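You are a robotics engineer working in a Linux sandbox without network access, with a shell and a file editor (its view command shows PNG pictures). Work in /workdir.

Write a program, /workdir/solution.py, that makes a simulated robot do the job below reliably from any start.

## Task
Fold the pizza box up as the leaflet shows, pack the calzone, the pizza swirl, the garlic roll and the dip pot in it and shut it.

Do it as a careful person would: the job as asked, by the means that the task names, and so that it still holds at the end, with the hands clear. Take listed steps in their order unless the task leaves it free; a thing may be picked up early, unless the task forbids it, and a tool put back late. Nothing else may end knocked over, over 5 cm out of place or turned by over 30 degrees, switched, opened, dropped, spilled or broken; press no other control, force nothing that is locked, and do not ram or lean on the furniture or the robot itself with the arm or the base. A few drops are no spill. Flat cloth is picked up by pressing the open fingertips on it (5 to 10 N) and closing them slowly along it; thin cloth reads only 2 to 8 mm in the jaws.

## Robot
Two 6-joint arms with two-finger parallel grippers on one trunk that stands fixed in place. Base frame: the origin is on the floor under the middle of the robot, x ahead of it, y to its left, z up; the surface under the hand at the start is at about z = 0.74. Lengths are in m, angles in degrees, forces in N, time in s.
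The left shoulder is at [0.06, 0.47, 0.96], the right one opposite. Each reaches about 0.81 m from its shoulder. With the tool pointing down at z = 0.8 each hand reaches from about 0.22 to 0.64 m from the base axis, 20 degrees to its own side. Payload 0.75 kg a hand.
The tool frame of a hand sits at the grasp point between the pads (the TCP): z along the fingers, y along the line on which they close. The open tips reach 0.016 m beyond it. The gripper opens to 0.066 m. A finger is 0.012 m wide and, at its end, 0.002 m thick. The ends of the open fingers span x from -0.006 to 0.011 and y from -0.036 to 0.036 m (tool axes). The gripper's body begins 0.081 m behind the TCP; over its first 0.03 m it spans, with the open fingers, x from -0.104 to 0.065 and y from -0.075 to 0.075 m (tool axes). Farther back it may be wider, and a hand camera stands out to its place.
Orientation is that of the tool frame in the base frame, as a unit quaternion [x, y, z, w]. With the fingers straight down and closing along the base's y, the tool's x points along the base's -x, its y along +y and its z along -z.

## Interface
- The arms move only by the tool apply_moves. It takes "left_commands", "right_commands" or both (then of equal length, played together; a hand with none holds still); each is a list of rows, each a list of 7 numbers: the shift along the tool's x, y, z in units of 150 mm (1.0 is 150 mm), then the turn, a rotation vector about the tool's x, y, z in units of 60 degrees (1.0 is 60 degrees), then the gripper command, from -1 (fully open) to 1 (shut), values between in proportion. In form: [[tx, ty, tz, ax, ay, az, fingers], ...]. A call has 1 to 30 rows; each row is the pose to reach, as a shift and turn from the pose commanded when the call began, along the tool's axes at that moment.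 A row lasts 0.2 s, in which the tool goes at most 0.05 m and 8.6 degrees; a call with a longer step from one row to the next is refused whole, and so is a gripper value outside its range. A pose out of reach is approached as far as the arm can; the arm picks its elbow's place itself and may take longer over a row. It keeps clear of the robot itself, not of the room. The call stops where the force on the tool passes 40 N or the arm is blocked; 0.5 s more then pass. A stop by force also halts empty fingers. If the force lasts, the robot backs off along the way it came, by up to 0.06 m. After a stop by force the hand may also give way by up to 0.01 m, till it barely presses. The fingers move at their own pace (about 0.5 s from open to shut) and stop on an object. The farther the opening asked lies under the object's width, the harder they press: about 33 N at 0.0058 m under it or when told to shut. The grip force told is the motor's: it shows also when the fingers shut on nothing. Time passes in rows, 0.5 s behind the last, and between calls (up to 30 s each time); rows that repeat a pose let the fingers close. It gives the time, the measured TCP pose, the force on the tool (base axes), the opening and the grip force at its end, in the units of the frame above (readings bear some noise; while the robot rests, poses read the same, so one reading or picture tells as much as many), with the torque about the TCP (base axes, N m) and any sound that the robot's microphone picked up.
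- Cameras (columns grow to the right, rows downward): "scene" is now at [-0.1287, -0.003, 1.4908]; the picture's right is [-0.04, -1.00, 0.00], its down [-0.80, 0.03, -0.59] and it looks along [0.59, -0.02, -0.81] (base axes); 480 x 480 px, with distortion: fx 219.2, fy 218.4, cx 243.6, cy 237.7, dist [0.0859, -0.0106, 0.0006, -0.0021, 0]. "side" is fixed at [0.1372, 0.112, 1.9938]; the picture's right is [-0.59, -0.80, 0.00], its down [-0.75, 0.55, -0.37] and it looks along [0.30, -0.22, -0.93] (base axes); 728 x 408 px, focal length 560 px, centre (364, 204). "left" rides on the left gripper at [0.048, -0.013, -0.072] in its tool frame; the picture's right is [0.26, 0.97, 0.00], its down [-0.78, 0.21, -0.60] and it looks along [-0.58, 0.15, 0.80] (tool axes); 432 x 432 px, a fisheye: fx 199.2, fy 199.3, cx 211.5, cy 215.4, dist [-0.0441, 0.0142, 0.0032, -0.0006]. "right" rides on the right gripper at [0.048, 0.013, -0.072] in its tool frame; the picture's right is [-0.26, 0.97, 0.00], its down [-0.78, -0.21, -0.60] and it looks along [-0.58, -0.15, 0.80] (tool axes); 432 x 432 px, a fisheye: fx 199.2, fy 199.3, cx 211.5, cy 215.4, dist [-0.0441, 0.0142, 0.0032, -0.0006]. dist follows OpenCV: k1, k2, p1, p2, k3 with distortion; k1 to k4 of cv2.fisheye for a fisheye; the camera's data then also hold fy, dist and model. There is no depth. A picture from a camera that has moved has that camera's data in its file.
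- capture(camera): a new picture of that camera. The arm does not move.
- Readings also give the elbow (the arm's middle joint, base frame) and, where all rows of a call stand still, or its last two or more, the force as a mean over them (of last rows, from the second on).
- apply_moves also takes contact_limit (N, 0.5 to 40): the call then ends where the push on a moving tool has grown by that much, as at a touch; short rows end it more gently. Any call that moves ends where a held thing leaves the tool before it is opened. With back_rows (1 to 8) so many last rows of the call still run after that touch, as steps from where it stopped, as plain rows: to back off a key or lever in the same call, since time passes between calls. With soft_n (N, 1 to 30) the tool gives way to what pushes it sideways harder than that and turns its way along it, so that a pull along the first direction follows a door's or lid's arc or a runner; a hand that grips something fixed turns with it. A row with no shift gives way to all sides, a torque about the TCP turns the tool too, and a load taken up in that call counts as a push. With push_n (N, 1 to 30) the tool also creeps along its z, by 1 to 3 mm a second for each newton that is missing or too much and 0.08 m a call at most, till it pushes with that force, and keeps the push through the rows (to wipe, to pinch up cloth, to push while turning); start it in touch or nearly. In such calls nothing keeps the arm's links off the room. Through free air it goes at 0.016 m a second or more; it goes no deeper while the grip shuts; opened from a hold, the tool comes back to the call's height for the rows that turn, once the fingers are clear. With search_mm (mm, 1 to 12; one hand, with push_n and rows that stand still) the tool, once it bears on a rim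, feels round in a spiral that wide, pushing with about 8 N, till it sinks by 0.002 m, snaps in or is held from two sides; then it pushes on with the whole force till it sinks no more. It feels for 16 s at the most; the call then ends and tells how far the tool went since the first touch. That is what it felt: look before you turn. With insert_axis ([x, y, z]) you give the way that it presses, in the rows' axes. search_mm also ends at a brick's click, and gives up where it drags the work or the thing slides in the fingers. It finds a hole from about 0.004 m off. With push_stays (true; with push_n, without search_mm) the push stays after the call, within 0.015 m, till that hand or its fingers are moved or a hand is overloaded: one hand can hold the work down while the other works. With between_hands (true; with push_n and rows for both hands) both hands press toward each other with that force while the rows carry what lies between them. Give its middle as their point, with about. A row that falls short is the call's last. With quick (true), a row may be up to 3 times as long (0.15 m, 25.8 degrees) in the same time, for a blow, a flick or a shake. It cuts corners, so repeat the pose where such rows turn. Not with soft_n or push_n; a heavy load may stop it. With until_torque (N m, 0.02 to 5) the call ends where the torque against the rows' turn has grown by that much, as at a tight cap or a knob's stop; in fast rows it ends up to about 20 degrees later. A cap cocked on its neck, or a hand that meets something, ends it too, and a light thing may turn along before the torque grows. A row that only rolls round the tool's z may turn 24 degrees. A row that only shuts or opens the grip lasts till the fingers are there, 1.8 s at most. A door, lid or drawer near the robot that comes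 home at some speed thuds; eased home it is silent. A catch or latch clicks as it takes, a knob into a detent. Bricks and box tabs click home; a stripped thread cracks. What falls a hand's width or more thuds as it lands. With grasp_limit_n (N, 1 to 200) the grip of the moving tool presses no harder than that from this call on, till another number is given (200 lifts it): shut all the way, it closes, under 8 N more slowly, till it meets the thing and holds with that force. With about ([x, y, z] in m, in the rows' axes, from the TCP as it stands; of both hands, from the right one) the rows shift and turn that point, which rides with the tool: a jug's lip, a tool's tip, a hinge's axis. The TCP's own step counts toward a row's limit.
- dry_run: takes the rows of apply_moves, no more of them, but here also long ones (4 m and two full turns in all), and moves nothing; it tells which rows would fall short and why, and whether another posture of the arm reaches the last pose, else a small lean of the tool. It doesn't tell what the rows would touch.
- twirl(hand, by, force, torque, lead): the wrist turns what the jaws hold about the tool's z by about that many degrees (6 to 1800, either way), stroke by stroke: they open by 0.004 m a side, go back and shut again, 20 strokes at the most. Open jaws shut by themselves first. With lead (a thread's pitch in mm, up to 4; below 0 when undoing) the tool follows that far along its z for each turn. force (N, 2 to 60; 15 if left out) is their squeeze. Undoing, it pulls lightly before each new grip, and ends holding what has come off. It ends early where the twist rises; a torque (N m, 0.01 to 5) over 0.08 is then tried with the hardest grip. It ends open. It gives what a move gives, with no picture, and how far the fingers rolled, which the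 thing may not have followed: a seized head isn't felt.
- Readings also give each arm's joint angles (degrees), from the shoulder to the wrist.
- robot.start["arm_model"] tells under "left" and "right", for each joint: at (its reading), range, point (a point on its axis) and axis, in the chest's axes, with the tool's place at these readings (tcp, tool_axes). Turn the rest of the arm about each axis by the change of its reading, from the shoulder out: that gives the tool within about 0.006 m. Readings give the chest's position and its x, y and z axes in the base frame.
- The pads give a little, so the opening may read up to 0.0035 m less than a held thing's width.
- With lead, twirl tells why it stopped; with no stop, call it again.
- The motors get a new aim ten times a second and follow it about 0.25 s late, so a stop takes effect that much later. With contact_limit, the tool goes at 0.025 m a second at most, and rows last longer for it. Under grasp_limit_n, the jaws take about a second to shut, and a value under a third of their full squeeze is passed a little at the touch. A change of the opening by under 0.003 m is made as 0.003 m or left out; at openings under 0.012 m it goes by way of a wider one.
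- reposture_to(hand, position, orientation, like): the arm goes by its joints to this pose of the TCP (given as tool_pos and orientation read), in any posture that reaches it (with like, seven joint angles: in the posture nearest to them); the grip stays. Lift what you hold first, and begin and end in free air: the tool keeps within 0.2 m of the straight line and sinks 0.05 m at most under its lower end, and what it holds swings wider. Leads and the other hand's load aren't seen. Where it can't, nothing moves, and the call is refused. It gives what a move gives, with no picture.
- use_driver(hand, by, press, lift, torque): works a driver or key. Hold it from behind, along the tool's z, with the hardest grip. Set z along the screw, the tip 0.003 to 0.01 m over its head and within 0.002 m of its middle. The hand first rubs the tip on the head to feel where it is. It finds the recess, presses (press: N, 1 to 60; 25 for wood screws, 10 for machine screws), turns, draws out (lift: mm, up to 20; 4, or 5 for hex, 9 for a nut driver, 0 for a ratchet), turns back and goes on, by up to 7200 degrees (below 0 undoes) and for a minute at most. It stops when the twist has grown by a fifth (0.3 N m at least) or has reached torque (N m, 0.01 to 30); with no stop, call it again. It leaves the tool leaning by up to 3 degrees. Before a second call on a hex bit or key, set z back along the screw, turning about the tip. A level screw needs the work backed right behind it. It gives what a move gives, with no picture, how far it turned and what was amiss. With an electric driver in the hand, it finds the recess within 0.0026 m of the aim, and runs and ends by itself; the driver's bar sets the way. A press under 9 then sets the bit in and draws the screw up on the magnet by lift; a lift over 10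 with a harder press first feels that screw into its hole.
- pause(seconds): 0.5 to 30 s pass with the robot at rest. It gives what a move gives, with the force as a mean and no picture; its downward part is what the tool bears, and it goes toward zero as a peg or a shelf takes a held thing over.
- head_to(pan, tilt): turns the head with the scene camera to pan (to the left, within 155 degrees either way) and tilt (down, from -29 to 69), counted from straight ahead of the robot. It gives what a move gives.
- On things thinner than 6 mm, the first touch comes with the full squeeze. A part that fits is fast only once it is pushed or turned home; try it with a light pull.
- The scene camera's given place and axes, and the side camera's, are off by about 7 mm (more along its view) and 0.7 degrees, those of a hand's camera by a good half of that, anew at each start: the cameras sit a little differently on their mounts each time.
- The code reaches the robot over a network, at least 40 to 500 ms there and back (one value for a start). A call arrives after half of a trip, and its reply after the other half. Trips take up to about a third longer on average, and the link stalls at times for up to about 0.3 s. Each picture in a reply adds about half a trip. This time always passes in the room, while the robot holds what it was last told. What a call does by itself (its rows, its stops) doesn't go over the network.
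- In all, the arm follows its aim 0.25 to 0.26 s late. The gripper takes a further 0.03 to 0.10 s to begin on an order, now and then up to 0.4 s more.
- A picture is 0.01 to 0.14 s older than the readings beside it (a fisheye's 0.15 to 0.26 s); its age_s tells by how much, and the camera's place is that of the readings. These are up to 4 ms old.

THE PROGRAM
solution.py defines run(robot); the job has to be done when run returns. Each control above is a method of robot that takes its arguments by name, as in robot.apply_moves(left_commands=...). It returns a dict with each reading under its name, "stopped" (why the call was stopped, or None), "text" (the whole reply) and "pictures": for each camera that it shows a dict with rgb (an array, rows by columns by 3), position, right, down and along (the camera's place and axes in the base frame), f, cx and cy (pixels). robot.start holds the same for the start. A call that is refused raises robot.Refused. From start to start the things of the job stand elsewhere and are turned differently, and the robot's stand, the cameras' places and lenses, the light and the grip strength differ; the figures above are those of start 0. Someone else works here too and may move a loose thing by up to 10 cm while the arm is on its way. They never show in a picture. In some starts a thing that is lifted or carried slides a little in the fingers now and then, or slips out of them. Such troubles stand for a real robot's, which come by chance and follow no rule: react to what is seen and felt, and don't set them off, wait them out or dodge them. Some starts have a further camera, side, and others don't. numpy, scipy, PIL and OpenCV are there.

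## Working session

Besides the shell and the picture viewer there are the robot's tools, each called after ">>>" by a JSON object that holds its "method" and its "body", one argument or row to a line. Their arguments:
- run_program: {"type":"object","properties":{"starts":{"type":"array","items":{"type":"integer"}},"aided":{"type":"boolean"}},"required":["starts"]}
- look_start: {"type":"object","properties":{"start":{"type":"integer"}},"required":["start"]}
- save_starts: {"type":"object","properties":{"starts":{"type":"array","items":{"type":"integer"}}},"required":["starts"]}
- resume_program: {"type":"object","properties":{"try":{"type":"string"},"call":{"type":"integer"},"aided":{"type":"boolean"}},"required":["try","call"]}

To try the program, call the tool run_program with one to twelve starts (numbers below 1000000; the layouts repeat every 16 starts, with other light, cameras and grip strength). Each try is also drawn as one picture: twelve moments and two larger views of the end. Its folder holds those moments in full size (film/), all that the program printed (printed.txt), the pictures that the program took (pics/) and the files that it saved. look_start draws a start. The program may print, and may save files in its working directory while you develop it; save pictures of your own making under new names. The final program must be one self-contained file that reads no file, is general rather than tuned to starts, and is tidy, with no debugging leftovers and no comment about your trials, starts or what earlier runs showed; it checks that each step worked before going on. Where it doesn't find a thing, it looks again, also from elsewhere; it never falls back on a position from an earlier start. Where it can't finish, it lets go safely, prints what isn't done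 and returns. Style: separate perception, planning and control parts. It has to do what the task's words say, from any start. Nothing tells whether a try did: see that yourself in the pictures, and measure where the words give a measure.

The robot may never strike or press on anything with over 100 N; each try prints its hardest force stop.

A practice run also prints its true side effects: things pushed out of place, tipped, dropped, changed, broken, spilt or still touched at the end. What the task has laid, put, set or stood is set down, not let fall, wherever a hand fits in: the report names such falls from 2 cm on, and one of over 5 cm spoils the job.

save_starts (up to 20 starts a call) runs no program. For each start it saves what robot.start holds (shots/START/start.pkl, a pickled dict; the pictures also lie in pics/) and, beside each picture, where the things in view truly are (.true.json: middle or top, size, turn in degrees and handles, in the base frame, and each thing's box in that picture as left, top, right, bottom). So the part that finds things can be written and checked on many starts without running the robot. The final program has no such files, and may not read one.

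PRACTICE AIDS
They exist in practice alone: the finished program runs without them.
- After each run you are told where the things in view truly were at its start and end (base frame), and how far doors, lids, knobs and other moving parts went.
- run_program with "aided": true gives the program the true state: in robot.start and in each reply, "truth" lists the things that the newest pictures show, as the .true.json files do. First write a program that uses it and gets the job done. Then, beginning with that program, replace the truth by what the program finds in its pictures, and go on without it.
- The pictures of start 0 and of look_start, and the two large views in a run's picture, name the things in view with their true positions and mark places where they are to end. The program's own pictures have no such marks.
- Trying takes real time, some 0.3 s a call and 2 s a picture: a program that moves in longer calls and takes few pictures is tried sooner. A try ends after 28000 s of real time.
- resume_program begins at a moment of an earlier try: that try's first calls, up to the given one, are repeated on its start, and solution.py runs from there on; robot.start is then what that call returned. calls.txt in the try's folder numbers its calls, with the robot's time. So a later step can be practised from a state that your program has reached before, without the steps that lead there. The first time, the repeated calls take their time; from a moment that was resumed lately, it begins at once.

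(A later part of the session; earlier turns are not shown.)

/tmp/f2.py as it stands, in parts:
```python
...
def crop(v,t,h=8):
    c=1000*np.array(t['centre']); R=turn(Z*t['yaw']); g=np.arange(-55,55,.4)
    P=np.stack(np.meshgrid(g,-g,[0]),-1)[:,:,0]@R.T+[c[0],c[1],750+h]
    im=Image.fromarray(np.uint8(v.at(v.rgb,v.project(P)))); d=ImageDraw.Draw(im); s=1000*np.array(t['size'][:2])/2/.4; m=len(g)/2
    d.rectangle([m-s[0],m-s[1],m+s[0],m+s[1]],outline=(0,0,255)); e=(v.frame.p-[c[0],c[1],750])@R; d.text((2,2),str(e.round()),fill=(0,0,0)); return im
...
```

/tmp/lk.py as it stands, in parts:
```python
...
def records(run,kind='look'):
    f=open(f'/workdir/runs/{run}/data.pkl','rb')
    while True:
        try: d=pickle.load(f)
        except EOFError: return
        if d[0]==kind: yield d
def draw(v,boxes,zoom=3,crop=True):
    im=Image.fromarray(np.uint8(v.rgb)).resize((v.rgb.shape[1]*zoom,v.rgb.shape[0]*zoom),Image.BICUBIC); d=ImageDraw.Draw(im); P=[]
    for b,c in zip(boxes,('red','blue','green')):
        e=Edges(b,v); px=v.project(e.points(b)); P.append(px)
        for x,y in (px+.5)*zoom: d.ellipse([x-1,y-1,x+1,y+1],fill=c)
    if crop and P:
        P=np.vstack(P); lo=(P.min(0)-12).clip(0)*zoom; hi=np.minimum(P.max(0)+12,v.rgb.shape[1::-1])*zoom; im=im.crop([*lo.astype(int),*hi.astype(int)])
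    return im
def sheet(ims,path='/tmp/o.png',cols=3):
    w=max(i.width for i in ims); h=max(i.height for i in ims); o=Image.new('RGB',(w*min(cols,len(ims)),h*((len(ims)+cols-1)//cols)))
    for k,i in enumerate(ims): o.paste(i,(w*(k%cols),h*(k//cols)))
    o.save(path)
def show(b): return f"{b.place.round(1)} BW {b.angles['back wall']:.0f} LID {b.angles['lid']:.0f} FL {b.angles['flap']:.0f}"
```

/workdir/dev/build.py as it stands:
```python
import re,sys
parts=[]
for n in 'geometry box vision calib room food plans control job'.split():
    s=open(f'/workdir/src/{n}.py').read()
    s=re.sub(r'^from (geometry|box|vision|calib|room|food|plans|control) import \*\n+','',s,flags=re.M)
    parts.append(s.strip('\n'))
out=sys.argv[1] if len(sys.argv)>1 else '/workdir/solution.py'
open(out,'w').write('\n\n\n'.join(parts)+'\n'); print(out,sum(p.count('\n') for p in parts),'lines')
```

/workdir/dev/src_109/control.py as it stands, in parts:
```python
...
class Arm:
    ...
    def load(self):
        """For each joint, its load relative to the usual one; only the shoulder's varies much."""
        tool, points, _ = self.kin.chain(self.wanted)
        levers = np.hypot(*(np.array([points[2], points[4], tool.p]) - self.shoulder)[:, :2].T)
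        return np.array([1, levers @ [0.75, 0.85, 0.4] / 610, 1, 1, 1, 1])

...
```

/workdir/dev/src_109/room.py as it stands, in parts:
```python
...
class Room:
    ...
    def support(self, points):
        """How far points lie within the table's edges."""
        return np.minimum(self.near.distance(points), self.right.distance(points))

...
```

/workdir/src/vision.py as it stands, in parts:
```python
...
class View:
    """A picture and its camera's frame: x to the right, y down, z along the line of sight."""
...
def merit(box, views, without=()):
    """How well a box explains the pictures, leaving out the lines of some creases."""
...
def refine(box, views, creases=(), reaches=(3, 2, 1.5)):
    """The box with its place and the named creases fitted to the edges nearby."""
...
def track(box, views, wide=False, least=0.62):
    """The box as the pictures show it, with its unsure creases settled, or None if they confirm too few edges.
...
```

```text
truly, at the end (base frame, m): pizza box middle [0.382, -0.047, 0.741], turned -173.0 degrees; calzone middle [0.341, -0.029, 0.755], turned -76.0 degrees; pizza box inside top [0.382, -0.048, 0.743], turned -173.0 degrees; pizza swirl middle [0.411, -0.006, 0.753], turned -81.0 degrees; garlic roll middle [0.421, -0.068, 0.755], turned -137.0 degrees; dip pot middle [0.356, -0.096, 0.755], turned -116.0 degrees; folded class t-shirt middle [0.526, 0.373, 0.791], turned -90.0 degrees; folded class t-shirt middle [0.528, 0.38, 0.771], turned -89.0 degrees; folded class t-shirt middle [0.516, 0.374, 0.75], turned -91.0 degrees; pizza box right back ear middle [0.329, -0.147, 0.766], turned to 90.3 degrees (shut 90.0, open 0.0); cooling board middle [0.466, 0.177, 0.745], turned -88.0 degrees; pizza box back wall middle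 [0.394, -0.143, 0.766], turned to 88.0 degrees (shut 90.0, open 0.0)
truly, parts that move: pizza box right side turns from 90 (shut) to 0 (open) degrees: 0 at the start, 0 to 148 on the way, 89.2 at the end; pizza box right front ear turns from 90 (shut) to 0 (open) degrees: -0 at the start, -27.8 to 162.6 on the way, 89.6 at the end; pizza box right back ear turns from 90 (shut) to 0 (open) degrees: 0 at the start, -28 to 164.7 on the way, 90.3 at the end; pizza box front wall turns from 90 (shut) to 0 (open) degrees: -0 at the start, -2.9 to 90.9 on the way, 89.5 at the end; pizza box wall top turns from 90 (shut) to 0 (open) degrees: -0 at the start, -0.1 to 97.6 on the way, 80.8 at the end; pizza box inner wall turns from 90 (shut) to 0 (open) degrees: 0 at the start, 0 to 108 on the way, 98.2 at the end; pizza box back wall turns from 90 (shut) to 0 (open) degrees: -0 at the start, -1 to 90.5 on the way, 88 at the end; pizza box lid flap turns from 90 (shut) to 0 (open) degrees: 0 at the start, -39.6 to 127 on the way, 87.4 at the end
1130 t2183 END shut the lid  | nS=89 nFE=90 nBE=90 FW=90 WT=81 IW=98 BW=88 FL=87 LID=92 nW=88 fW=88 fBE=90 fFE=90 fS=90 box 382 -47 741 yaw 7 tilt 0
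wall 1269

start 183: the program ran to its end; ended at 1761 s after 977 calls; force stops 0; side effects: none; picture: runs/110_start183/film.png
truly, at the start (base frame, m): pizza box middle [0.42, -0.207, 0.741], turned 151.0 degrees; calzone middle [0.326, 0.101, 0.762], turned -80.0 degrees; pizza box inside top [0.419, -0.208, 0.743], turned 151.0 degrees; pizza swirl middle [0.406, 0.107, 0.76], turned -46.0 degrees; garlic roll middle [0.486, 0.113, 0.762], turned -86.0 degrees; dip pot middle [0.564, 0.119, 0.762], turned -76.0 degrees; pizza box right side middle [0.318, -0.152, 0.741], turned to 0.0 degrees (shut 90.0, open 0.0); pizza box right front ear middle [0.377, -0.044, 0.741], turned to -0.0 degrees (shut 90.0, open 0.0); pizza box right back ear middle [0.261, -0.257, 0.741], turned to 0.0 degrees (shut 90.0, open 0.0); pizza box front wall middle [0.477, -0.101, 0.741], turned to -0.0 degrees (shut 90.0, open 0.0); pizza box wall top middle [0.491, -0.077, 0.741], turned to -0.0 degrees (shut 90.0, open 0.0); pizza box back wall middle [0.362, -0.313, 0.741], turned to -0.0 degrees (shut 90.0, open 0.0); pizza box inner wall middle [0.503, -0.053, 0.741], turned to 0.0 degrees (shut 90.0, open 0.0); cooling board middle [0.446, 0.11, 0.745], turned -86.0 degrees; pizza box left side middle [0.521, -0.262, 0.741], turned to 0.0 degrees (shut 90.0, open 0.0); pizza box left front ear middle [0.58, -0.155, 0.741], turned to -0.0 degrees (shut 90.0, open 0.0)
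truly, at the end (base frame, m): pizza box middle [0.344, -0.088, 0.741], turned -171.0 degrees; calzone middle [0.301, -0.069, 0.755], turned -77.0 degrees; pizza box inside top [0.344, -0.09, 0.743], turned -171.0 degrees; pizza swirl middle [0.373, -0.047, 0.753], turned -69.0 degrees; garlic roll middle [0.383, -0.111, 0.755], turned -111.0 degrees; dip pot middle [0.322, -0.142, 0.755], turned -126.0 degrees; folded class t-shirt middle [0.476, 0.323, 0.791], turned -90.0 degrees; folded class t-shirt middle [0.478, 0.33, 0.771], turned -89.0 degrees; folded class t-shirt middle [0.466, 0.324, 0.75], turned -91.0 degrees; pizza box back wall middle [0.359, -0.185, 0.766], turned to 87.9 degrees (shut 90.0, open 0.0); pizza box left back ear middle [0.422, -0.17, 0.765], turned to 90.0 degrees (shut 90.0, open 0.0)
truly, parts that move: pizza box right side turns from 90 (shut) to 0 (open) degrees: 0 at the start, 0 to 155.4 on the way, 89.2 at the end; pizza box right front ear turns from 90 (shut) to 0 (open) degrees: -0 at the start, -56.1 to 161.6 on the way, 89.6 at the end; pizza box right back ear turns from 90 (shut) to 0 (open) degrees: 0 at the start, -56.6 to 161.9 on the way, 90.5 at the end; pizza box front wall turns from 90 (shut) to 0 (open) degrees: -0 at the start, -1.5 to 90.7 on the way, 89.5 at the end; pizza box wall top turns from 90 (shut) to 0 (open) degrees: -0 at the start, -0.1 to 98.3 on the way, 81.6 at the end; pizza box back wall turns from 90 (shut) to 0 (open) degrees: -0 at the start, -0.8 to 90.5 on the way, 87.9 at the end; pizza box inner wall turns from 90 (shut) to 0 (open) degrees: 0 at the start, 0 to 109.6 on the way, 97.5 at the end; pizza box left side turns from 90 (shut) to 0 (open) degrees: 0 at the start, 0 to 158.4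 on the way, 89.9 at the end
977 t1761 END shut the lid  | nS=89 nFE=90 nBE=90 FW=90 WT=82 BW=88 IW=98 fS=90 fFE=90 fW=88 LID=92 FL=87 nW=88 fBE=90 box 344 -88 741 yaw 9 tilt 0
wall 1134

start 184: the program ran to its end; ended at 1947 s after 1082 calls; force stops 1, the hardest at 40 N; side effects: none; picture: runs/110_start184/film.png
truly, at the start (base frame, m): pizza box middle [0.319, -0.23, 0.741], turned 171.0 degrees; calzone middle [0.284, 0.087, 0.762], turned -88.0 degrees; pizza box inside top [0.319, -0.232, 0.743], turned 171.0 degrees; pizza swirl middle [0.364, 0.082, 0.76], turned -54.0 degrees; garlic roll middle [0.444, 0.077, 0.762], turned -94.0 degrees; dip pot middle [0.522, 0.073, 0.762], turned -84.0 degrees; cooling board middle [0.404, 0.08, 0.745], turned -94.0 degrees; folded class t-shirt middle [0.376, 0.273, 0.791], turned -90.0 degrees; folded class t-shirt middle [0.378, 0.28, 0.771], turned -89.0 degrees; folded class t-shirt middle [0.366, 0.274, 0.75], turned -91.0 degrees; pizza box inner wall middle [0.347, -0.058, 0.741], turned to 0.0 degrees (shut 90.0, open 0.0); pizza box front wall middle [0.339, -0.111, 0.741], turned to -0.0 degrees (shut 90.0, open 0.0); pizza box wall top middle [0.343, -0.084, 0.741], turned to -0.0 degrees (shut 90.0, open 0.0); pizza box right front ear middle [0.225, -0.091, 0.741], turned to -0.0 degrees (shut 90.0, open 0.0); pizza box right side middle [0.205, -0.211, 0.741], turned to 0.0 degrees (shut 90.0, open 0.0); pizza box left front ear middle [0.453, -0.128, 0.741], turned to -0.0 degrees (shut 90.0, open 0.0)
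truly, at the end (base frame, m): pizza box middle [0.333, -0.1, 0.741], turned -173.0 degrees; calzone middle [0.292, -0.077, 0.755], turned -82.0 degrees; pizza box inside top [0.333, -0.102, 0.743], turned -173.0 degrees; pizza swirl middle [0.364, -0.055, 0.753], turned -74.0 degrees; garlic roll middle [0.375, -0.129, 0.755], turned -115.0 degrees; dip pot middle [0.309, -0.151, 0.755], turned -110.0 degrees; folded class t-shirt middle [0.376, 0.273, 0.791], turned -90.0 degrees; folded class t-shirt middle [0.378, 0.28, 0.771], turned -89.0 degrees; folded class t-shirt middle [0.366, 0.274, 0.75], turned -91.0 degrees; pizza box leaflet middle [0.602, -0.313, 0.873], turned -93.0 degrees; pizza box back wall middle [0.346, -0.197, 0.766], turned to 88.5 degrees (shut 90.0, open 0.0); pizza box right back ear middle [0.281, -0.201, 0.766], turned to 90.0 degrees (shut 90.0, open 0.0); pizza box left back ear middle [0.409, -0.185, 0.766], turned to 90.0 degrees (shut 90.0, open 0.0)
truly, parts that move: pizza box inner wall turns from 90 (shut) to 0 (open) degrees: 0 at the start, 0 to 109.1 on the way, 97.7 at the end; pizza box front wall turns from 90 (shut) to 0 (open) degrees: -0 at the start, -5.1 to 90.6 on the way, 89.5 at the end; pizza box wall top turns from 90 (shut) to 0 (open) degrees: -0 at the start, -0.1 to 98.3 on the way, 81.3 at the end; pizza box right front ear turns from 90 (shut) to 0 (open) degrees: -0 at the start, -37.5 to 160.9 on the way, 89.6 at the end; pizza box right side turns from 90 (shut) to 0 (open) degrees: 0 at the start, 0 to 150.4 on the way, 89.4 at the end; pizza box left front ear turns from 90 (shut) to 0 (open) degrees: -0 at the start, -27.8 to 161.4 on the way, 89.6 at the end; pizza box left side turns from 90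 (shut) to 0 (open) degrees: 0 at the start, 0 to 147.7 on the way, 89.4 at the end; pizza box left lid wing turns from 90 (shut) to 0 (open) degrees: 0 at the start, -0.1 to 144.6 on the way, 87.7 at the end
FAIL fold up the far side 148 the right arm stopped in row 4 (right hand): the force on the tool pas approach
1082 t1947 END shut the lid  | IW=98 FW=90 WT=81 nFE=90 nS=89 fFE=90 fS=89 fW=88 LID=92 FL=88 BW=88 fBE=90 nW=88 nBE=90 box 333 -100 741 yaw 7 tilt 0
wall 1205

start 185: the program ran to its end; ended at 2058 s after 999 calls; force stops 0; side effects: none; picture: runs/110_start185/film.png
truly, at the start (base frame, m): pizza box middle [0.404, -0.21, 0.741], turned 172.0 degrees; calzone middle [0.349, 0.12, 0.762], turned -83.0 degrees; pizza box inside top [0.403, -0.211, 0.743], turned 172.0 degrees; pizza swirl middle [0.429, 0.121, 0.76], turned -49.0 degrees; garlic roll middle [0.509, 0.121, 0.762], turned -89.0 degrees; dip pot middle [0.587, 0.122, 0.762], turned -79.0 degrees; pizza box front wall middle [0.421, -0.09, 0.741], turned to -0.0 degrees (shut 90.0, open 0.0); pizza box right side middle [0.289, -0.193, 0.741], turned to 0.0 degrees (shut 90.0, open 0.0); pizza box wall top middle [0.425, -0.063, 0.741], turned to -0.0 degrees (shut 90.0, open 0.0); pizza box right front ear middle [0.307, -0.072, 0.741], turned to -0.0 degrees (shut 90.0, open 0.0); pizza box inner wall middle [0.429, -0.036, 0.741], turned to 0.0 degrees (shut 90.0, open 0.0); pizza box left side middle [0.518, -0.226, 0.741], turned to 0.0 degrees (shut 90.0, open 0.0); pizza box left front ear middle [0.535, -0.105, 0.741], turned to -0.0 degrees (shut 90.0, open 0.0); pizza box back wall middle [0.386, -0.329, 0.741], turned to -0.0 degrees (shut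 90.0, open 0.0); pizza box right back ear middle [0.272, -0.312, 0.741], turned to 0.0 degrees (shut 90.0, open 0.0); folded class t-shirt middle [0.426, 0.323, 0.791], turned -90.0 degrees
truly, at the end (base frame, m): pizza box middle [0.347, -0.084, 0.741], turned -172.0 degrees; calzone middle [0.307, -0.066, 0.755], turned -85.0 degrees; pizza box inside top [0.348, -0.085, 0.743], turned -172.0 degrees; pizza swirl middle [0.375, -0.038, 0.753], turned -78.0 degrees; garlic roll middle [0.385, -0.11, 0.755], turned -118.0 degrees; dip pot middle [0.324, -0.136, 0.755], turned -113.0 degrees; folded class t-shirt middle [0.426, 0.323, 0.791], turned -90.0 degrees; folded class t-shirt middle [0.428, 0.33, 0.771], turned -89.0 degrees; folded class t-shirt middle [0.416, 0.324, 0.75], turned -91.0 degrees; pizza box right back ear middle [0.297, -0.185, 0.766], turned to 89.7 degrees (shut 90.0, open 0.0); pizza box back wall middle [0.361, -0.18, 0.766], turned to 87.4 degrees (shut 90.0, open 0.0); pizza box left back ear middle [0.425, -0.167, 0.766], turned to 89.4 degrees (shut 90.0, open 0.0)
truly, parts that move: pizza box front wall turns from 90 (shut) to 0 (open) degrees: -0 at the start, -1.1 to 90.7 on the way, 89.5 at the end; pizza box right side turns from 90 (shut) to 0 (open) degrees: 0 at the start, 0 to 148 on the way, 89.2 at the end; pizza box wall top turns from 90 (shut) to 0 (open) degrees: -0 at the start, -0.1 to 98.4 on the way, 82.1 at the end; pizza box right front ear turns from 90 (shut) to 0 (open) degrees: -0 at the start, -27.8 to 163 on the way, 89.6 at the end; pizza box inner wall turns from 90 (shut) to 0 (open) degrees: 0 at the start, 0 to 109.6 on the way, 97 at the end; pizza box left side turns from 90 (shut) to 0 (open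) degrees: 0 at the start, 0 to 153.1 on the way, 89.7 at the end; pizza box left front ear turns from 90 (shut) to 0 (open) degrees: -0 at the start, -47.3 to 159.9 on the way, 89.6 at the end; pizza box back wall turns from 90 (shut) to 0 (open) degrees: -0 at the start, -1 to 90.5 on the way, 87.4 at the end
999 t2057 END shut the lid  | FW=90 nS=89 WT=82 nFE=90 IW=97 fS=90 fFE=90 BW=87 nBE=90 LID=92 FL=87 nW=88 fW=88 fBE=89 box 347 -84 741 yaw 8 tilt 0
wall 1233

start 190: the program ran to its end; ended at 2057 s after 1141 calls; force stops 0; side effects: none; picture: runs/110_start190/film.png
truly, at the start (base frame, m): pizza box middle [0.445, -0.104, 0.741], turned 144.0 degrees; calzone middle [0.39, 0.231, 0.762], turned -84.0 degrees; pizza box inside top [0.444, -0.105, 0.743], turned 144.0 degrees; pizza swirl middle [0.47, 0.231, 0.76], turned -50.0 degrees; garlic roll middle [0.55, 0.231, 0.762], turned -90.0 degrees; dip pot middle [0.628, 0.231, 0.762], turned -80.0 degrees; folded class t-shirt middle [0.526, 0.423, 0.791], turned -90.0 degrees; cooling board middle [0.51, 0.231, 0.745], turned -90.0 degrees; folded class t-shirt middle [0.528, 0.43, 0.771], turned -89.0 degrees; folded class t-shirt middle [0.516, 0.424, 0.75], turned -91.0 degrees; pizza box right back ear middle [0.282, -0.134, 0.741], turned to 0.0 degrees (shut 90.0, open 0.0); pizza box right side middle [0.351, -0.037, 0.741], turned to 0.0 degrees (shut 90.0, open 0.0); pizza box back wall middle [0.375, -0.202, 0.741], turned to -0.0 degrees (shut 90.0, open 0.0); pizza box right front ear middle [0.423, 0.063, 0.741], turned to -0.0 degrees (shut 90.0, open 0.0); pizza box right lid wing middle [0.22, -0.237, 0.741], turned to 0.0 degrees (shut 90.0, open 0.0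); pizza box lid middle [0.308, -0.296, 0.741], turned to -0.0 degrees (shut 90.0, open 0.0)
truly, at the end (base frame, m): pizza box middle [0.383, -0.017, 0.741], turned -177.0 degrees; calzone middle [0.343, 0.003, 0.755], turned -78.0 degrees; pizza box inside top [0.383, -0.019, 0.743], turned -177.0 degrees; pizza swirl middle [0.418, 0.018, 0.753], turned -96.0 degrees; garlic roll middle [0.423, -0.052, 0.755], turned -135.0 degrees; dip pot middle [0.356, -0.071, 0.755], turned -132.0 degrees; folded class t-shirt middle [0.526, 0.423, 0.791], turned -90.0 degrees; folded class t-shirt middle [0.528, 0.43, 0.771], turned -89.0 degrees; folded class t-shirt middle [0.516, 0.424, 0.75], turned -91.0 degrees; cooling board middle [0.51, 0.231, 0.745], turned -90.0 degrees
truly, parts that move: pizza box right back ear turns from 90 (shut) to 0 (open) degrees: 0 at the start, -1.2 to 164.8 on the way, 90.3 at the end; pizza box right side turns from 90 (shut) to 0 (open) degrees: 0 at the start, 0 to 132.9 on the way, 89.2 at the end; pizza box back wall turns from 90 (shut) to 0 (open) degrees: -0 at the start, -1.6 to 90.5 on the way, 87.9 at the end; pizza box right front ear turns from 90 (shut) to 0 (open) degrees: -0 at the start, -6.1 to 163 on the way, 89.6 at the end; pizza box right lid wing turns from 90 (shut) to 0 (open) degrees: 0 at the start, 0 to 148.5 on the way, 88 at the end; pizza box lid turns from 90 (shut) to 0 (open) degrees: -0 at the start, -0.1 to 92.4 on the way, 92.4 at the end; pizza box front wall turns from 90 (shut) to 0 (open) degrees: -0 at the start, -3.1 to 91 on the way, 89.5 at the end; pizza box lid flap turns from 90 (shut) to 0 (open) degrees: 0 at the start, -38.1 to 132.2 on the way, 87.4 at the end
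FAIL shut the lid 1078 the box is not where it was look
1141 t2057 END shut the lid  | nBE=90 nS=89 BW=88 nFE=90 nW=88 LID=92 FW=90 FL=87 fW=88 fBE=90 IW=97 WT=82 fFE=90 fS=89 box 383 -17 741 yaw 3 tilt 0
wall 1292

start 189: the program ran to its end; ended at 2053 s after 1067 calls; force stops 0; side effects: none; picture: runs/110_start189/film.png
truly, at the start (base frame, m): pizza box middle [0.322, -0.173, 0.741], turned 175.0 degrees; calzone middle [0.228, 0.151, 0.762], turned -81.0 degrees; pizza box inside top [0.322, -0.175, 0.743], turned 175.0 degrees; pizza swirl middle [0.307, 0.155, 0.76], turned -47.0 degrees; garlic roll middle [0.387, 0.16, 0.762], turned -87.0 degrees; dip pot middle [0.465, 0.165, 0.762], turned -77.0 degrees; cooling board middle [0.347, 0.158, 0.745], turned -87.0 degrees; folded class t-shirt middle [0.376, 0.373, 0.791], turned -90.0 degrees; folded class t-shirt middle [0.378, 0.38, 0.771], turned -89.0 degrees; pizza box front wall middle [0.333, -0.053, 0.741], turned to -0.0 degrees (shut 90.0, open 0.0); folded class t-shirt middle [0.366, 0.374, 0.75], turned -91.0 degrees; pizza box inner wall middle [0.338, 0.001, 0.741], turned to 0.0 degrees (shut 90.0, open 0.0); pizza box wall top middle [0.336, -0.025, 0.741], turned to -0.0 degrees (shut 90.0, open 0.0); pizza box left side middle [0.437, -0.184, 0.741], turned to 0.0 degrees (shut 90.0, open 0.0); pizza box right side middle [0.207, -0.162, 0.741], turned to 0.0 degrees (shut 90.0, open 0.0); pizza box left front ear middle [0.448, -0.062, 0.741], turned to -0.0 degrees (shut 90.0, open 0.0)
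truly, at the end (base frame, m): pizza box middle [0.352, -0.056, 0.741], turned -174.0 degrees; calzone middle [0.308, -0.034, 0.755], turned -71.0 degrees; pizza box inside top [0.353, -0.058, 0.743], turned -174.0 degrees; pizza swirl middle [0.383, -0.015, 0.753], turned -68.0 degrees; garlic roll middle [0.393, -0.085, 0.755], turned -128.0 degrees; dip pot middle [0.328, -0.11, 0.755], turned -123.0 degrees; folded class t-shirt middle [0.376, 0.373, 0.791], turned -90.0 degrees; folded class t-shirt middle [0.378, 0.38, 0.771], turned -89.0 degrees; folded class t-shirt middle [0.366, 0.374, 0.75], turned -91.0 degrees; pizza box right back ear middle [0.298, -0.156, 0.766], turned to 90.1 degrees (shut 90.0, open 0.0); pizza box back wall middle [0.363, -0.153, 0.766], turned to 88.7 degrees (shut 90.0, open 0.0); cooling board middle [0.347, 0.158, 0.745], turned -87.0 degrees; pizza box leaflet middle [0.603, -0.211, 0.873], turned -89.0 degrees
truly, parts that move: pizza box front wall turns from 90 (shut) to 0 (open) degrees: -0 at the start, -2.8 to 90.6 on the way, 89.5 at the end; pizza box inner wall turns from 90 (shut) to 0 (open) degrees: 0 at the start, 0 to 109 on the way, 96.9 at the end; pizza box wall top turns from 90 (shut) to 0 (open) degrees: -0 at the start, -0.1 to 98.3 on the way, 82.2 at the end; pizza box left side turns from 90 (shut) to 0 (open) degrees: 0 at the start, 0 to 149.5 on the way, 89.6 at the end; pizza box right side turns from 90 (shut) to 0 (open) degrees: 0 at the start, 0 to 159.2 on the way, 89.2 at the end; pizza box left front ear turns from 90 (shut) to 0 (open) degrees: -0 at the start, -34 to 161.1 on the way, 89.6 at the end; pizza box right front ear turns from 90 (shut) to 0 (open) degrees: -0 at the start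, -68.3 to 162 on the way, 89.6 at the end; pizza box lid flap turns from 90 (shut) to 0 (open) degrees: 0 at the start, -40.9 to 125.5 on the way, 88.5 at the end
LOST 844
FAIL pack the calzone 863 the left arm fell short carry_food
1067 t2053 END shut the lid  | FW=90 IW=97 WT=82 fS=90 nS=89 fFE=90 nFE=90 FL=88 LID=91 fW=88 nW=88 BW=89 fBE=90 nBE=90 box 352 -56 741 yaw 6 tilt 0
wall 1319
```

```bash
cd /workdir; mkdir -p dev/src_110; cp src/*.py dev/src_110/; python dev/build.py dev/solution_110.py; cp dev/solution_102.py solution.py; s(){ echo "== $1"; awk -v a=$2 -v b=$3 '$1>=a && $1<=b' runs/110_start$1/detail.txt | cut -c1-175; }; s 184 100 175; s 179 795 860; s 189 835 900; s 190 1050 1100; s 178 790 850
```

```text
dev/solution_110.py 2545 lines
== 184
104 t177 lever from 76 fS 0>40>18 d -1 0 0
110 t191 look 2 at [ 318.  -230.    -9.1] moved [ 4.  -0.6  0. ] err [-5.   0.6  0.3] fS 18(+3) 
113 t194 look 1 at [ 318.  -230.    -9.1] moved [ 5.  -0.6 -0.3] err [-5.   1.2  0.3] 
134 t228 lever from 113 fS 18>49>24 d -13 1 0
140 t242 look 2 at [ 305.  -229.    -9.1] moved [-8.  -0.2 -0.3] err [-5.   0.6  0.2] fS 24(+4) 
140 t242 station Lever [ 300.  -228.4   -8.9] -> [ 327.  -206.    -8.9]
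143 t246 look 1 at [ 305.  -229.    -9.1] moved [ 5.  -0.6 -0.2] err [-5.1  0.9  0. ] 
148 STOP stopped in row 4 (right hand): the force on the tool passed its limit at 40 N (the readings are from after the
148 t253 FAIL fold up the far side the right arm stopped in row 4 (right hand): the force on the tool passed its limit at 40 N (the readings are from after the stop); the comm
152 t260 station Lever [ 299.9 -228.1   -9.1] -> [ 327.  -206.    -9.1]
155 t266 look 1 at [ 308.  -228.    -9.1] moved [ 8.1  0.1 -0. ] err [-6.3  1.  -0. ] 
165 t280 look 1 at [ 334.  -207.    -9.5] moved [ 6.2 -0.4 -0.2] err [-5.5  0.8  0.1] 
== 179
796 t1404 look 1 at [ 320.  -129.    12.3] moved [0.  4.  0.3] err [-4.9 -2.4 -0.2] 
804 t1414 look 1 at [ 320. -129.   12.] moved [ 4.9  2.4 -0.1] err [ 2.  -2.8 -1.3] 
818 t1468 look 1 at [ 317.  -131.    11.6] moved [-5.   0.8  0.9] err [-0.1 -5.9 -0.2] BW 41(+5) LID 13(-7) fW 86(-5) 
818 t1468 FAIL turn in the far wing the right arm cannot reach [ 452. -344.  958.] ['fold_wing', 'reach', 'move'] IW=88 WT=91 nS=89 nFE=90 FW=89 nBE=90 BW=41 FL=-7 LID=13 fW=8
828 t1488 look 2 at [ 316. -127.   11.] moved [-0.9  9.9 -0.4] err [-1.4 -3.3 -0.1] BW 40(-1) LID 13(+1) fW 86(-2) 
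828 t1488 station Wing [ 314.6 -130.3   10.9] -> [ 334. -166.   10.]
831 t1499 look 1 at [ 316. -127.   11.] moved [1.4 3.3 0.1] err [-0.5 -1.4 -0.5] 
847 t1526 look 1 at [ 335.  -166.    10.7] moved [1.  0.  0.7] err [-5.6 -2.   0.5] 
855 t1537 look 1 at [ 335.  -166.    10.7] moved [ 5.6  2.  -0.5] err [ 1.2 -3.4 -0.3] 
855 t1537 IW=88 WT=91 nS=89 nFE=90 FW=89 nBE=90 BW=40 FL=-7 LID=14 fW=86 fBE=90 fFE=90 fS=90 box 335 -166 741 yaw 11 tilt 0
855 t1537 done turn in the far wing
858 t1544 look 1 at [ 335.  -166.    10.7] moved [-1.2  3.4  0.3] err [-3.2 -5.2 -0.3] 
== 189
836 t1683 ready calzone True off 2
841 STOP stopped in row 3 (left hand): the held thing left the tool; the commanded pose is now the measured one
848 t1704 look 1 at [356.  -59.    5.6] moved [ 1.2  1.4 -0. ] err [-1.4 -1.4  0. ] 
850 t1706 foods
853 t1711 foods piz [309. 153. 750.] e2 gar [386. 159. 750.] e1 cal [217. 148. 750.] e2
856 t1721 foods piz [309. 152. 750.] e3 cal [216. 151. 750.] e1
862 t1730 ready calzone True off 1
863 TEXT left hand out of reach, approached as far as the arm can: row 2 (row 2: the arm would meet the robot's body; s
863 t1732 FAIL pack the calzone the left arm fell short ['pack', 'carry_food', 'carry_food'] FW=90 IW=97 WT=82 fS=90 nS=90 fFE=90 nFE=90 FL=74 LID=17 fW=87 nW=88 BW=40 fBE=90 
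870 t1744 look 1 at [356.  -59.    5.6] moved [ 1.4  1.4 -0. ] err [-1.1 -1.2 -0. ] 
872 t1746 foods
875 t1751 foods piz [309. 153. 750.] e2 gar [385. 158. 750.] e3 cal [217. 152. 750.] e2
878 t1762 foods piz [310. 152. 750.] e4 cal [217. 147. 750.] e3
884 t1771 ready calzone True off 3
886 TEXT left hand out of reach, approached as far as the arm can: row 1 (row 1: the arm would meet the robot's body; s
899 t1796 look 1 at [356.  -59.    5.6] moved [1.1 1.2 0. ] err [-1.4 -1.3 -0. ] 
== 190
1050 t1921 foods gar [423. -61. 742.] e8 piz [419.   6. 742.] e8 cal [343.  -1. 742.] e2
1050 t1921 nBE=90 nS=89 BW=41 nFE=90 nW=88 LID=16 FW=90 FL=73 fW=88 fBE=90 IW=97 WT=82 fFE=90 fS=89 box 382 -20 741 yaw 3 tilt 0
1050 t1921 done pack the dip pot
1053 t1928 look 1 at [382.  -20.    3.4] moved [-1.   6.2  0.9] err [-3.3 -4.2 -0.3] 
1078 t1968 FAIL shut the lid the box is not where it was ['shut', 'close_lid', 'look'] nBE=90 nS=89 BW=69 nFE=90 nW=88 LID=39 FW=90 FL=72 fW=88 fBE=90 IW=97 WT=82 fFE=90 fS=89
1079 t1968 look 1 at [382. -19.   4.] moved [0.4 5.6 1.1] err [-0.6 -6.4 -1.3] BW 69(-16) LID 39(-4) FL 72(+4) BAD
1082 t1976 look 1 at [382.  -19.    3.5] moved [0.6 6.4 0.8] err [-2.4 -4.5 -0.3] 
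1099 t2001 look 1 at [382. -19.   4.] moved [2.4 4.5 0.8] err [ 0.1 -5.1 -1.9] LID 69(-0) FL 72(-2) 
== 178
790 t1528 foods piz [343. 122. 750.] e2 cal [262. 125. 750.] e4 gar [244. 167. 750.] e187
796 t1536 ready calzone True off 4
801 STOP stopped in row 4 (left hand): the held thing left the tool; the commanded pose is now the measured one
808 t1556 look 1 at [351.  -81.    7.6] moved [ 3.4 -1.8 -0.3] err [-3.7  1.9  0.3] 
810 t1558 foods
813 t1563 foods piz [342. 124. 750.] e5 gar [420. 120. 750.] e5 cal [257. 132. 750.] e6
816 t1573 foods piz [344. 122. 750.] e1 cal [258. 129. 750.] e3
822 t1581 ready calzone True off 3
828 STOP stopped in row 5 (left hand): the held thing left the tool; the commanded pose is now the measured one
835 t1604 look 1 at [351.  -81.    7.6] moved [ 3.7 -1.9 -0.3] err [-3.4  1.9  0.2] 
837 t1605 foods
840 t1610 foods piz [340. 124. 750.] e6 gar [420. 120. 750.] e5
843 t1619 foods gar [421. 122. 750.] e5 piz [339. 123. 750.] e6 dip [499. 118. 750.] e6
846 t1628 foods piz [341. 123. 750.] e4 gar [420. 119. 750.] e5 dip [499. 118. 750.] e6 cal [283.  59. 750.] e15
849 t1639 foods piz [340. 123. 750.] e5 cal [283.  49. 742.] e6
```

```bash
cd /workdir; grep -n "def surroundings" -B22 -A14 src/room.py; python - <<'E'
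import pickle
L=pickle.load(open('/workdir/runs/110_start189/log.pkl','rb'))
for c,n,k,r in L:
    if c in(863,886): print(c,[l for l in r['text'].split('\n') if 'reach' in l],r['left_tool_pos'],r['left_orientation'],r['left_joint angles'],r['left_elbow'])
E
grep -h "meet the robot" runs/*/detail.txt | cut -c1-40 | awk '{print $3}' | sort | uniq -c; grep -l "meet the robot" runs/0[89]*/detail.txt runs/1*/detail.txt | tr '\n' ' '
cat > /tmp/t13.py <<'E'
exec(open('/tmp/lk.py').read())
for d in records('110_start190'):
    if 1060<d[1]<1078:
        V=[View(*v) for v in d[2]]; t=d[4]; print(d[1],'prior',show(d[3]),d[3].unsure,'true',show(t),support(t,V)); r=refine(t,V,['lid','flap','back wall']); print(show(r),merit(r,V),support(r,V))
        c=track(d[3],V,False,0); print(show(c),merit(c,V),support(c,V))
        sheet([draw(V[0],[c],2,False).crop((100,50,760,600)),draw(V[0],[r],2,False).crop((100,50,760,600))])
E
python /tmp/t13.py
```

```text
17-
18-    def distance(self, points):
19-        return (self.point - points[..., :2]) @ self.outward
20-
21-
22-@dataclass
23-class Room:
24-    """The lines that bound the free part of the table, and the board's middle and long axis."""
25-
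26-    near: Line
27-    right: Line
28-    leaflet: Line
29-    board: Line
30-    board_frame: Frame
31-
32-    def support(self, points):
33-        """How far points lie within the table's edges."""
34-        return np.minimum(self.near.distance(points), self.right.distance(points))
35-
36-    def on_board(self, points):
37-        return (np.abs(self.board_frame.inverse()(points)[..., :2]) < [180, 72]).all(-1)
38-
39:    def surroundings(self, points):
40-        """How far points stay from the robot's platform, which overhangs the table, and from what lies behind the board."""
41-        height = points[..., 2] - TABLE
42-        return np.minimum(np.maximum(points[..., 0] - PLATFORM_EDGE + 100 * (height < 15), height - PLATFORM_TOP),
43-                          np.maximum(self.board.distance(points) + 140, height - 66))
44-
45-    def clearance(self, points):
46-        """How far points stay from the surroundings, the leaflet and the board with the food."""
47-        height = points[..., 2] - TABLE
48-        return np.minimum.reduce([self.surroundings(points), np.maximum(self.board.distance(points), height - 36),
49-                                  np.maximum(self.leaflet.distance(points) + 0.28 * height, height - 275)])
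50-
51-
52-class TopView:
53-    """The table as seen from above, without the blank."""
863 ["left hand out of reach, approached as far as the arm can: row 2 (row 2: the arm would meet the robot's body; short by 0.003 m and 0.0 degrees)"] [0.2276, 0.1548, 0.7946] [0.574, 0.783, -0.237, 0.041] [48.0, 18.6, 0.0, 129.2, 53.0, 32.8, -70.2] [0.1619, 0.357, 1.225]
886 ["left hand out of reach, approached as far as the arm can: row 1 (row 1: the arm would meet the robot's body; short by 0.003 m and 1.0 degrees)"] [0.2236, 0.1432, 0.7823] [0.679, 0.693, -0.242, 0.011] [48.7, 24.2, 0.0, 122.5, 46.7, 39.8, -78.5] [0.1773, 0.337, 1.2089]
      2 left
     95 right
runs/081_start13/detail.txt runs/084_start72/detail.txt runs/084_start74/detail.txt runs/085_start74/detail.txt runs/085_start90/detail.txt runs/098_start152/detail.txt runs/109_start168/detail.txt runs/110_start184/detail.txt runs/110_start189/detail.txt 1071 prior [378.7 -24.2   3.1] BW 90 LID 67 FL 74 {'lid': (55, 79), 'flap': (53, 98)} true [382. -20.   3.] BW 90 LID 68 FL 72 (190, np.float64(0.531578947368421))
[381.7 -23.8   2.2] BW 90 LID 68 FL 73 42.23280384984054 (220, np.float64(0.7681818181818182))
[383.6 -22.    4.1] BW 90 LID 68 FL 52 32.10317682991129 (155, np.float64(0.6064516129032258))
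```

View /tmp/o.png

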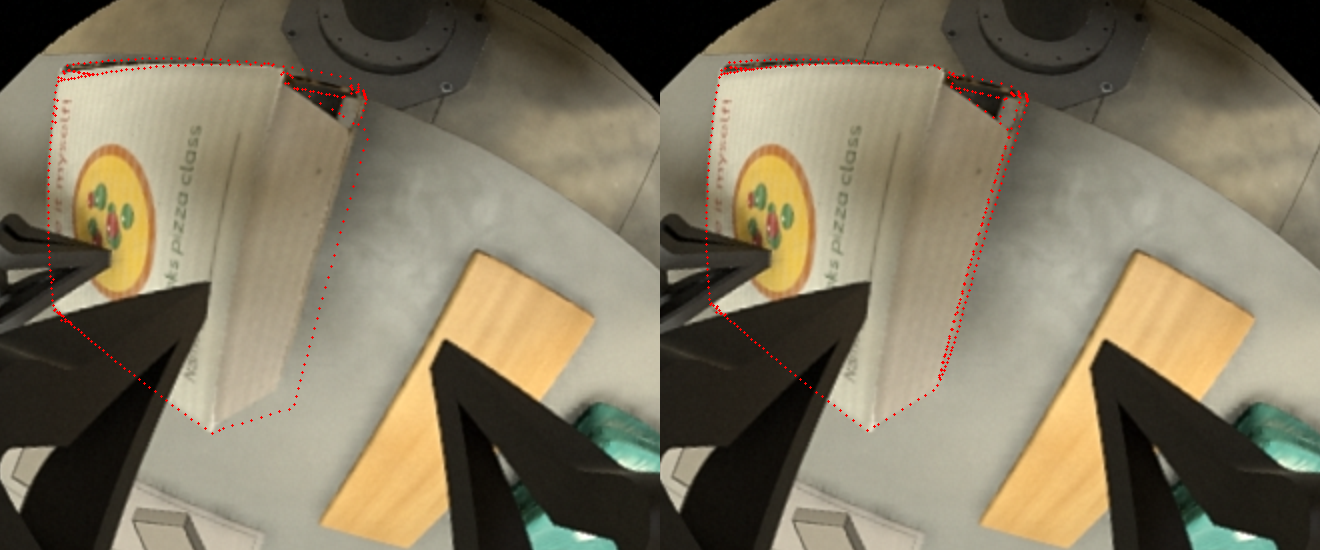

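```bash
cd /workdir; ls; ls dev | tail -30; wc -l src/*.py; diff -r src dev/src_110 && echo same; cat /tmp/ed.py; cat dev/build.py
```

```text
dev
pics
runs
shots
solution.py
src
src_old
src_v1
start0
evaltrack.py
flatfit.py
fooddata.py
hh.py
kin.py
lagdata.py
lev.py
lev2.py
lev3.py
lev4.py
lib.py
lib0.py
log.py
mock.py
model.py
mont.py
showfood.py
showtrack.py
solution_086.py
solution_102.py
solution_109.py
solution_110.py
src_086
src_098
src_102
src_109
src_110
strokes.py
tips.py
tq.py
    13 src/aided.py
   118 src/box.py
    79 src/calib.py
   264 src/control.py
    75 src/devjob.py
    22 src/exp.py
    38 src/exp2.py
    37 src/exp3.py
     8 src/expw.py
   138 src/food.py
   145 src/geometry.py
    39 src/harness.py
   761 src/job.py
   643 src/plans.py
   114 src/room.py
   308 src/vision.py
  2802 total
Only in src: __pycache__
def sub(f,a,b,n=1):
    f='/workdir/src/'+f; s=open(f).read(); assert s.count(a)>=1,(f,a); open(f,'w').write(s.replace(a,b) if n==0 else s.replace(a,b,n))
def between(f,a,b,new):
    f='/workdir/src/'+f; s=open(f).read(); i=s.index(a); j=s.index(b,i) if b else len(s); open(f,'w').write(s[:i]+new+s[j:])
import re,sys
parts=[]
for n in 'geometry box vision calib room food plans control job'.split():
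    s=open(f'/workdir/src/{n}.py').read()
    s=re.sub(r'^from (geometry|box|vision|calib|room|food|plans|control) import \*\n+','',s,flags=re.M)
    parts.append(s.strip('\n'))
out=sys.argv[1] if len(sys.argv)>1 else '/workdir/solution.py'
open(out,'w').write('\n\n\n'.join(parts)+'\n'); print(out,sum(p.count('\n') for p in parts),'lines')
```

```bash
cd /workdir; cat src/box.py
```

```text
from geometry import *

# ---------------------------------------------------------------------------
# The box. Its frame has its origin on the table under the middle of the base,
# x towards the far side wall and y towards the front wall.
# ---------------------------------------------------------------------------

CARD = 3.0
CURL = ("wall top", "inner wall")
SIDES = ("far side", "near side")
WINGS = ("far wing", "near wing")
EARS = ("near back ear", "far back ear", "near front ear", "far front ear")


def mirrored(outline):
    return [(-x, y) for x, y in outline][::-1]


def symmetric(half):
    return half + mirrored(half)


@dataclass
class Panel:
    """A panel of the flat blank: where it hinges, which way and how far it extends, its outline."""

    parent: str | None
    hinge: tuple
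    outward: tuple
    length: float
    outline: list


def blank_panels():
    side = [(91.5, -93), (139.6, -93), (139.6, 93), (91.5, 93)]
    front_ear = [(94.3, 93), (138.2, 93), (138.2, 133), (128, 152), (94.3, 152)]
    back_ear = [(94.3, -147), (128, -147), (138.2, -129), (138.2, -93), (94.3, -93)]
    wing = [(86.2, -321), (126, -306), (126, -193), (120, -178), (112, -166), (103, -156.5), (94, -151), (86.2, -149)]
    inner = [(87.5, 151.3), (87, 198.5), (67, 198.5), (66, 201.2), (35, 201.2), (34, 198.5)]
    panels = {
        "base": Panel(None, (0, 0), (1, 0), 0, symmetric([(91.5, -96.5), (91.5, 96.5)])),
        "front wall": Panel("base", (0, 96.5), (0, 1), 48.2, symmetric([(92.5, 96.5), (92.5, 144.7)])),
        "wall top": Panel("front wall", (0, 144.7), (0, 1), 6.6, symmetric([(89, 144.7), (89, 151.3)])),
        "inner wall": Panel("wall top", (0, 151.3), (0, 1), 47.2, symmetric(inner)),
        "back wall": Panel("base", (0, -96.5), (0, -1), 47.5, symmetric([(91.5, -144), (91.5, -96.5)])),
        "lid": Panel("back wall", (0, -144), (0, -1), 184, symmetric([(86.2, -328), (86.2, -144)])),
        "flap": Panel("lid", (0, -328), (0, -1), 39, symmetric([(69, -367), (81, -328)])),
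    }
    for end, s, shape in (("far", 1, list), ("near", -1, mirrored)):
        panels[f"{end} side"] = Panel("base", (s * 91.5, 0), (s, 0), 48.1, shape(side))
        panels[f"{end} front ear"] = Panel(f"{end} side", (s * 116, 93), (0, 1), 59, shape(front_ear))
        panels[f"{end} back ear"] = Panel(f"{end} side", (s * 116, -93), (0, -1), 54, shape(back_ear))
        panels[f"{end} wing"] = Panel("lid", (s * 86.2, -250), (s, 0), 39.8, shape(wing))
    return panels


PANELS = blank_panels()


@dataclass
class Box:
    """Where the box is and how far each crease is folded; `unsure` holds the span of each angle that has to be seen again."""

    frame: Frame
    angles: dict = field(default_factory=lambda: {name: 0.0 for name in PANELS if name != "base"})
    unsure: dict = field(default_factory=dict)

    def placements(self):
        """For each panel, the frame that carries points of the flat blank to their present places."""
        frames = {"base": self.frame}
        for name, panel in PANELS.items():
            if panel.parent:
                axis = np.array([panel.outward[1], -panel.outward[0], 0.0])
                frames[name] = frames[panel.parent] @ Frame.about(np.array([*panel.hinge, CARD / 2]), axis * self.angles[name])
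        return frames

    def crease(self, name):
        """Frame in the middle of a crease: x along the unfolded panel, z off its parent's inner face."""
        panel = PANELS[name]
        outward = np.array([*panel.outward, 0.0])
        local = Frame(np.c_[outward, np.cross(Z, outward), Z], [*panel.hinge, CARD / 2])
        return self.placements()[panel.parent] @ local

    def folded(self, **angles):
        """The box with these angles known; the curl is that of the wall top and the inner wall alike."""
        angles = {name.replace("_", " "): angle for name, angle in angles.items()}
        angles |= dict.fromkeys(CURL, angles.pop("curl")) if "curl" in angles else {}
        settled = set(angles) | ({"curl"} if CURL[0] in angles else set())
        return Box(self.frame, self.angles | angles, {name: span for name, span in self.unsure.items() if name not in settled})

    def loosened(self, spans):
        return replace(self, unsure=self.unsure | spans)

    def angle(self, name):
        return np.mean([self.angles[part] for part in CURL]) if name == "curl" else self.angles[name]

    def raised(self):
        """How far the lid has turned from lying open on the table."""
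        return self.angles["back wall"] + self.angles["lid"]

    def known(self):
        """The panels that hang on no unsure crease."""
        names = ["base"]
        for name, panel in PANELS.items():
            if panel.parent in names and ("curl" if name in CURL else name) not in self.unsure:
                names.append(name)
        return names

    @property
    def yaw(self):
        return self.frame.yaw

    @property
    def place(self):
        return np.array([*self.frame.p[:2], self.yaw])

    def at(self, place):
        return replace(self, frame=Frame(turn(Z * place[2]), [*place[:2], TABLE]))
```

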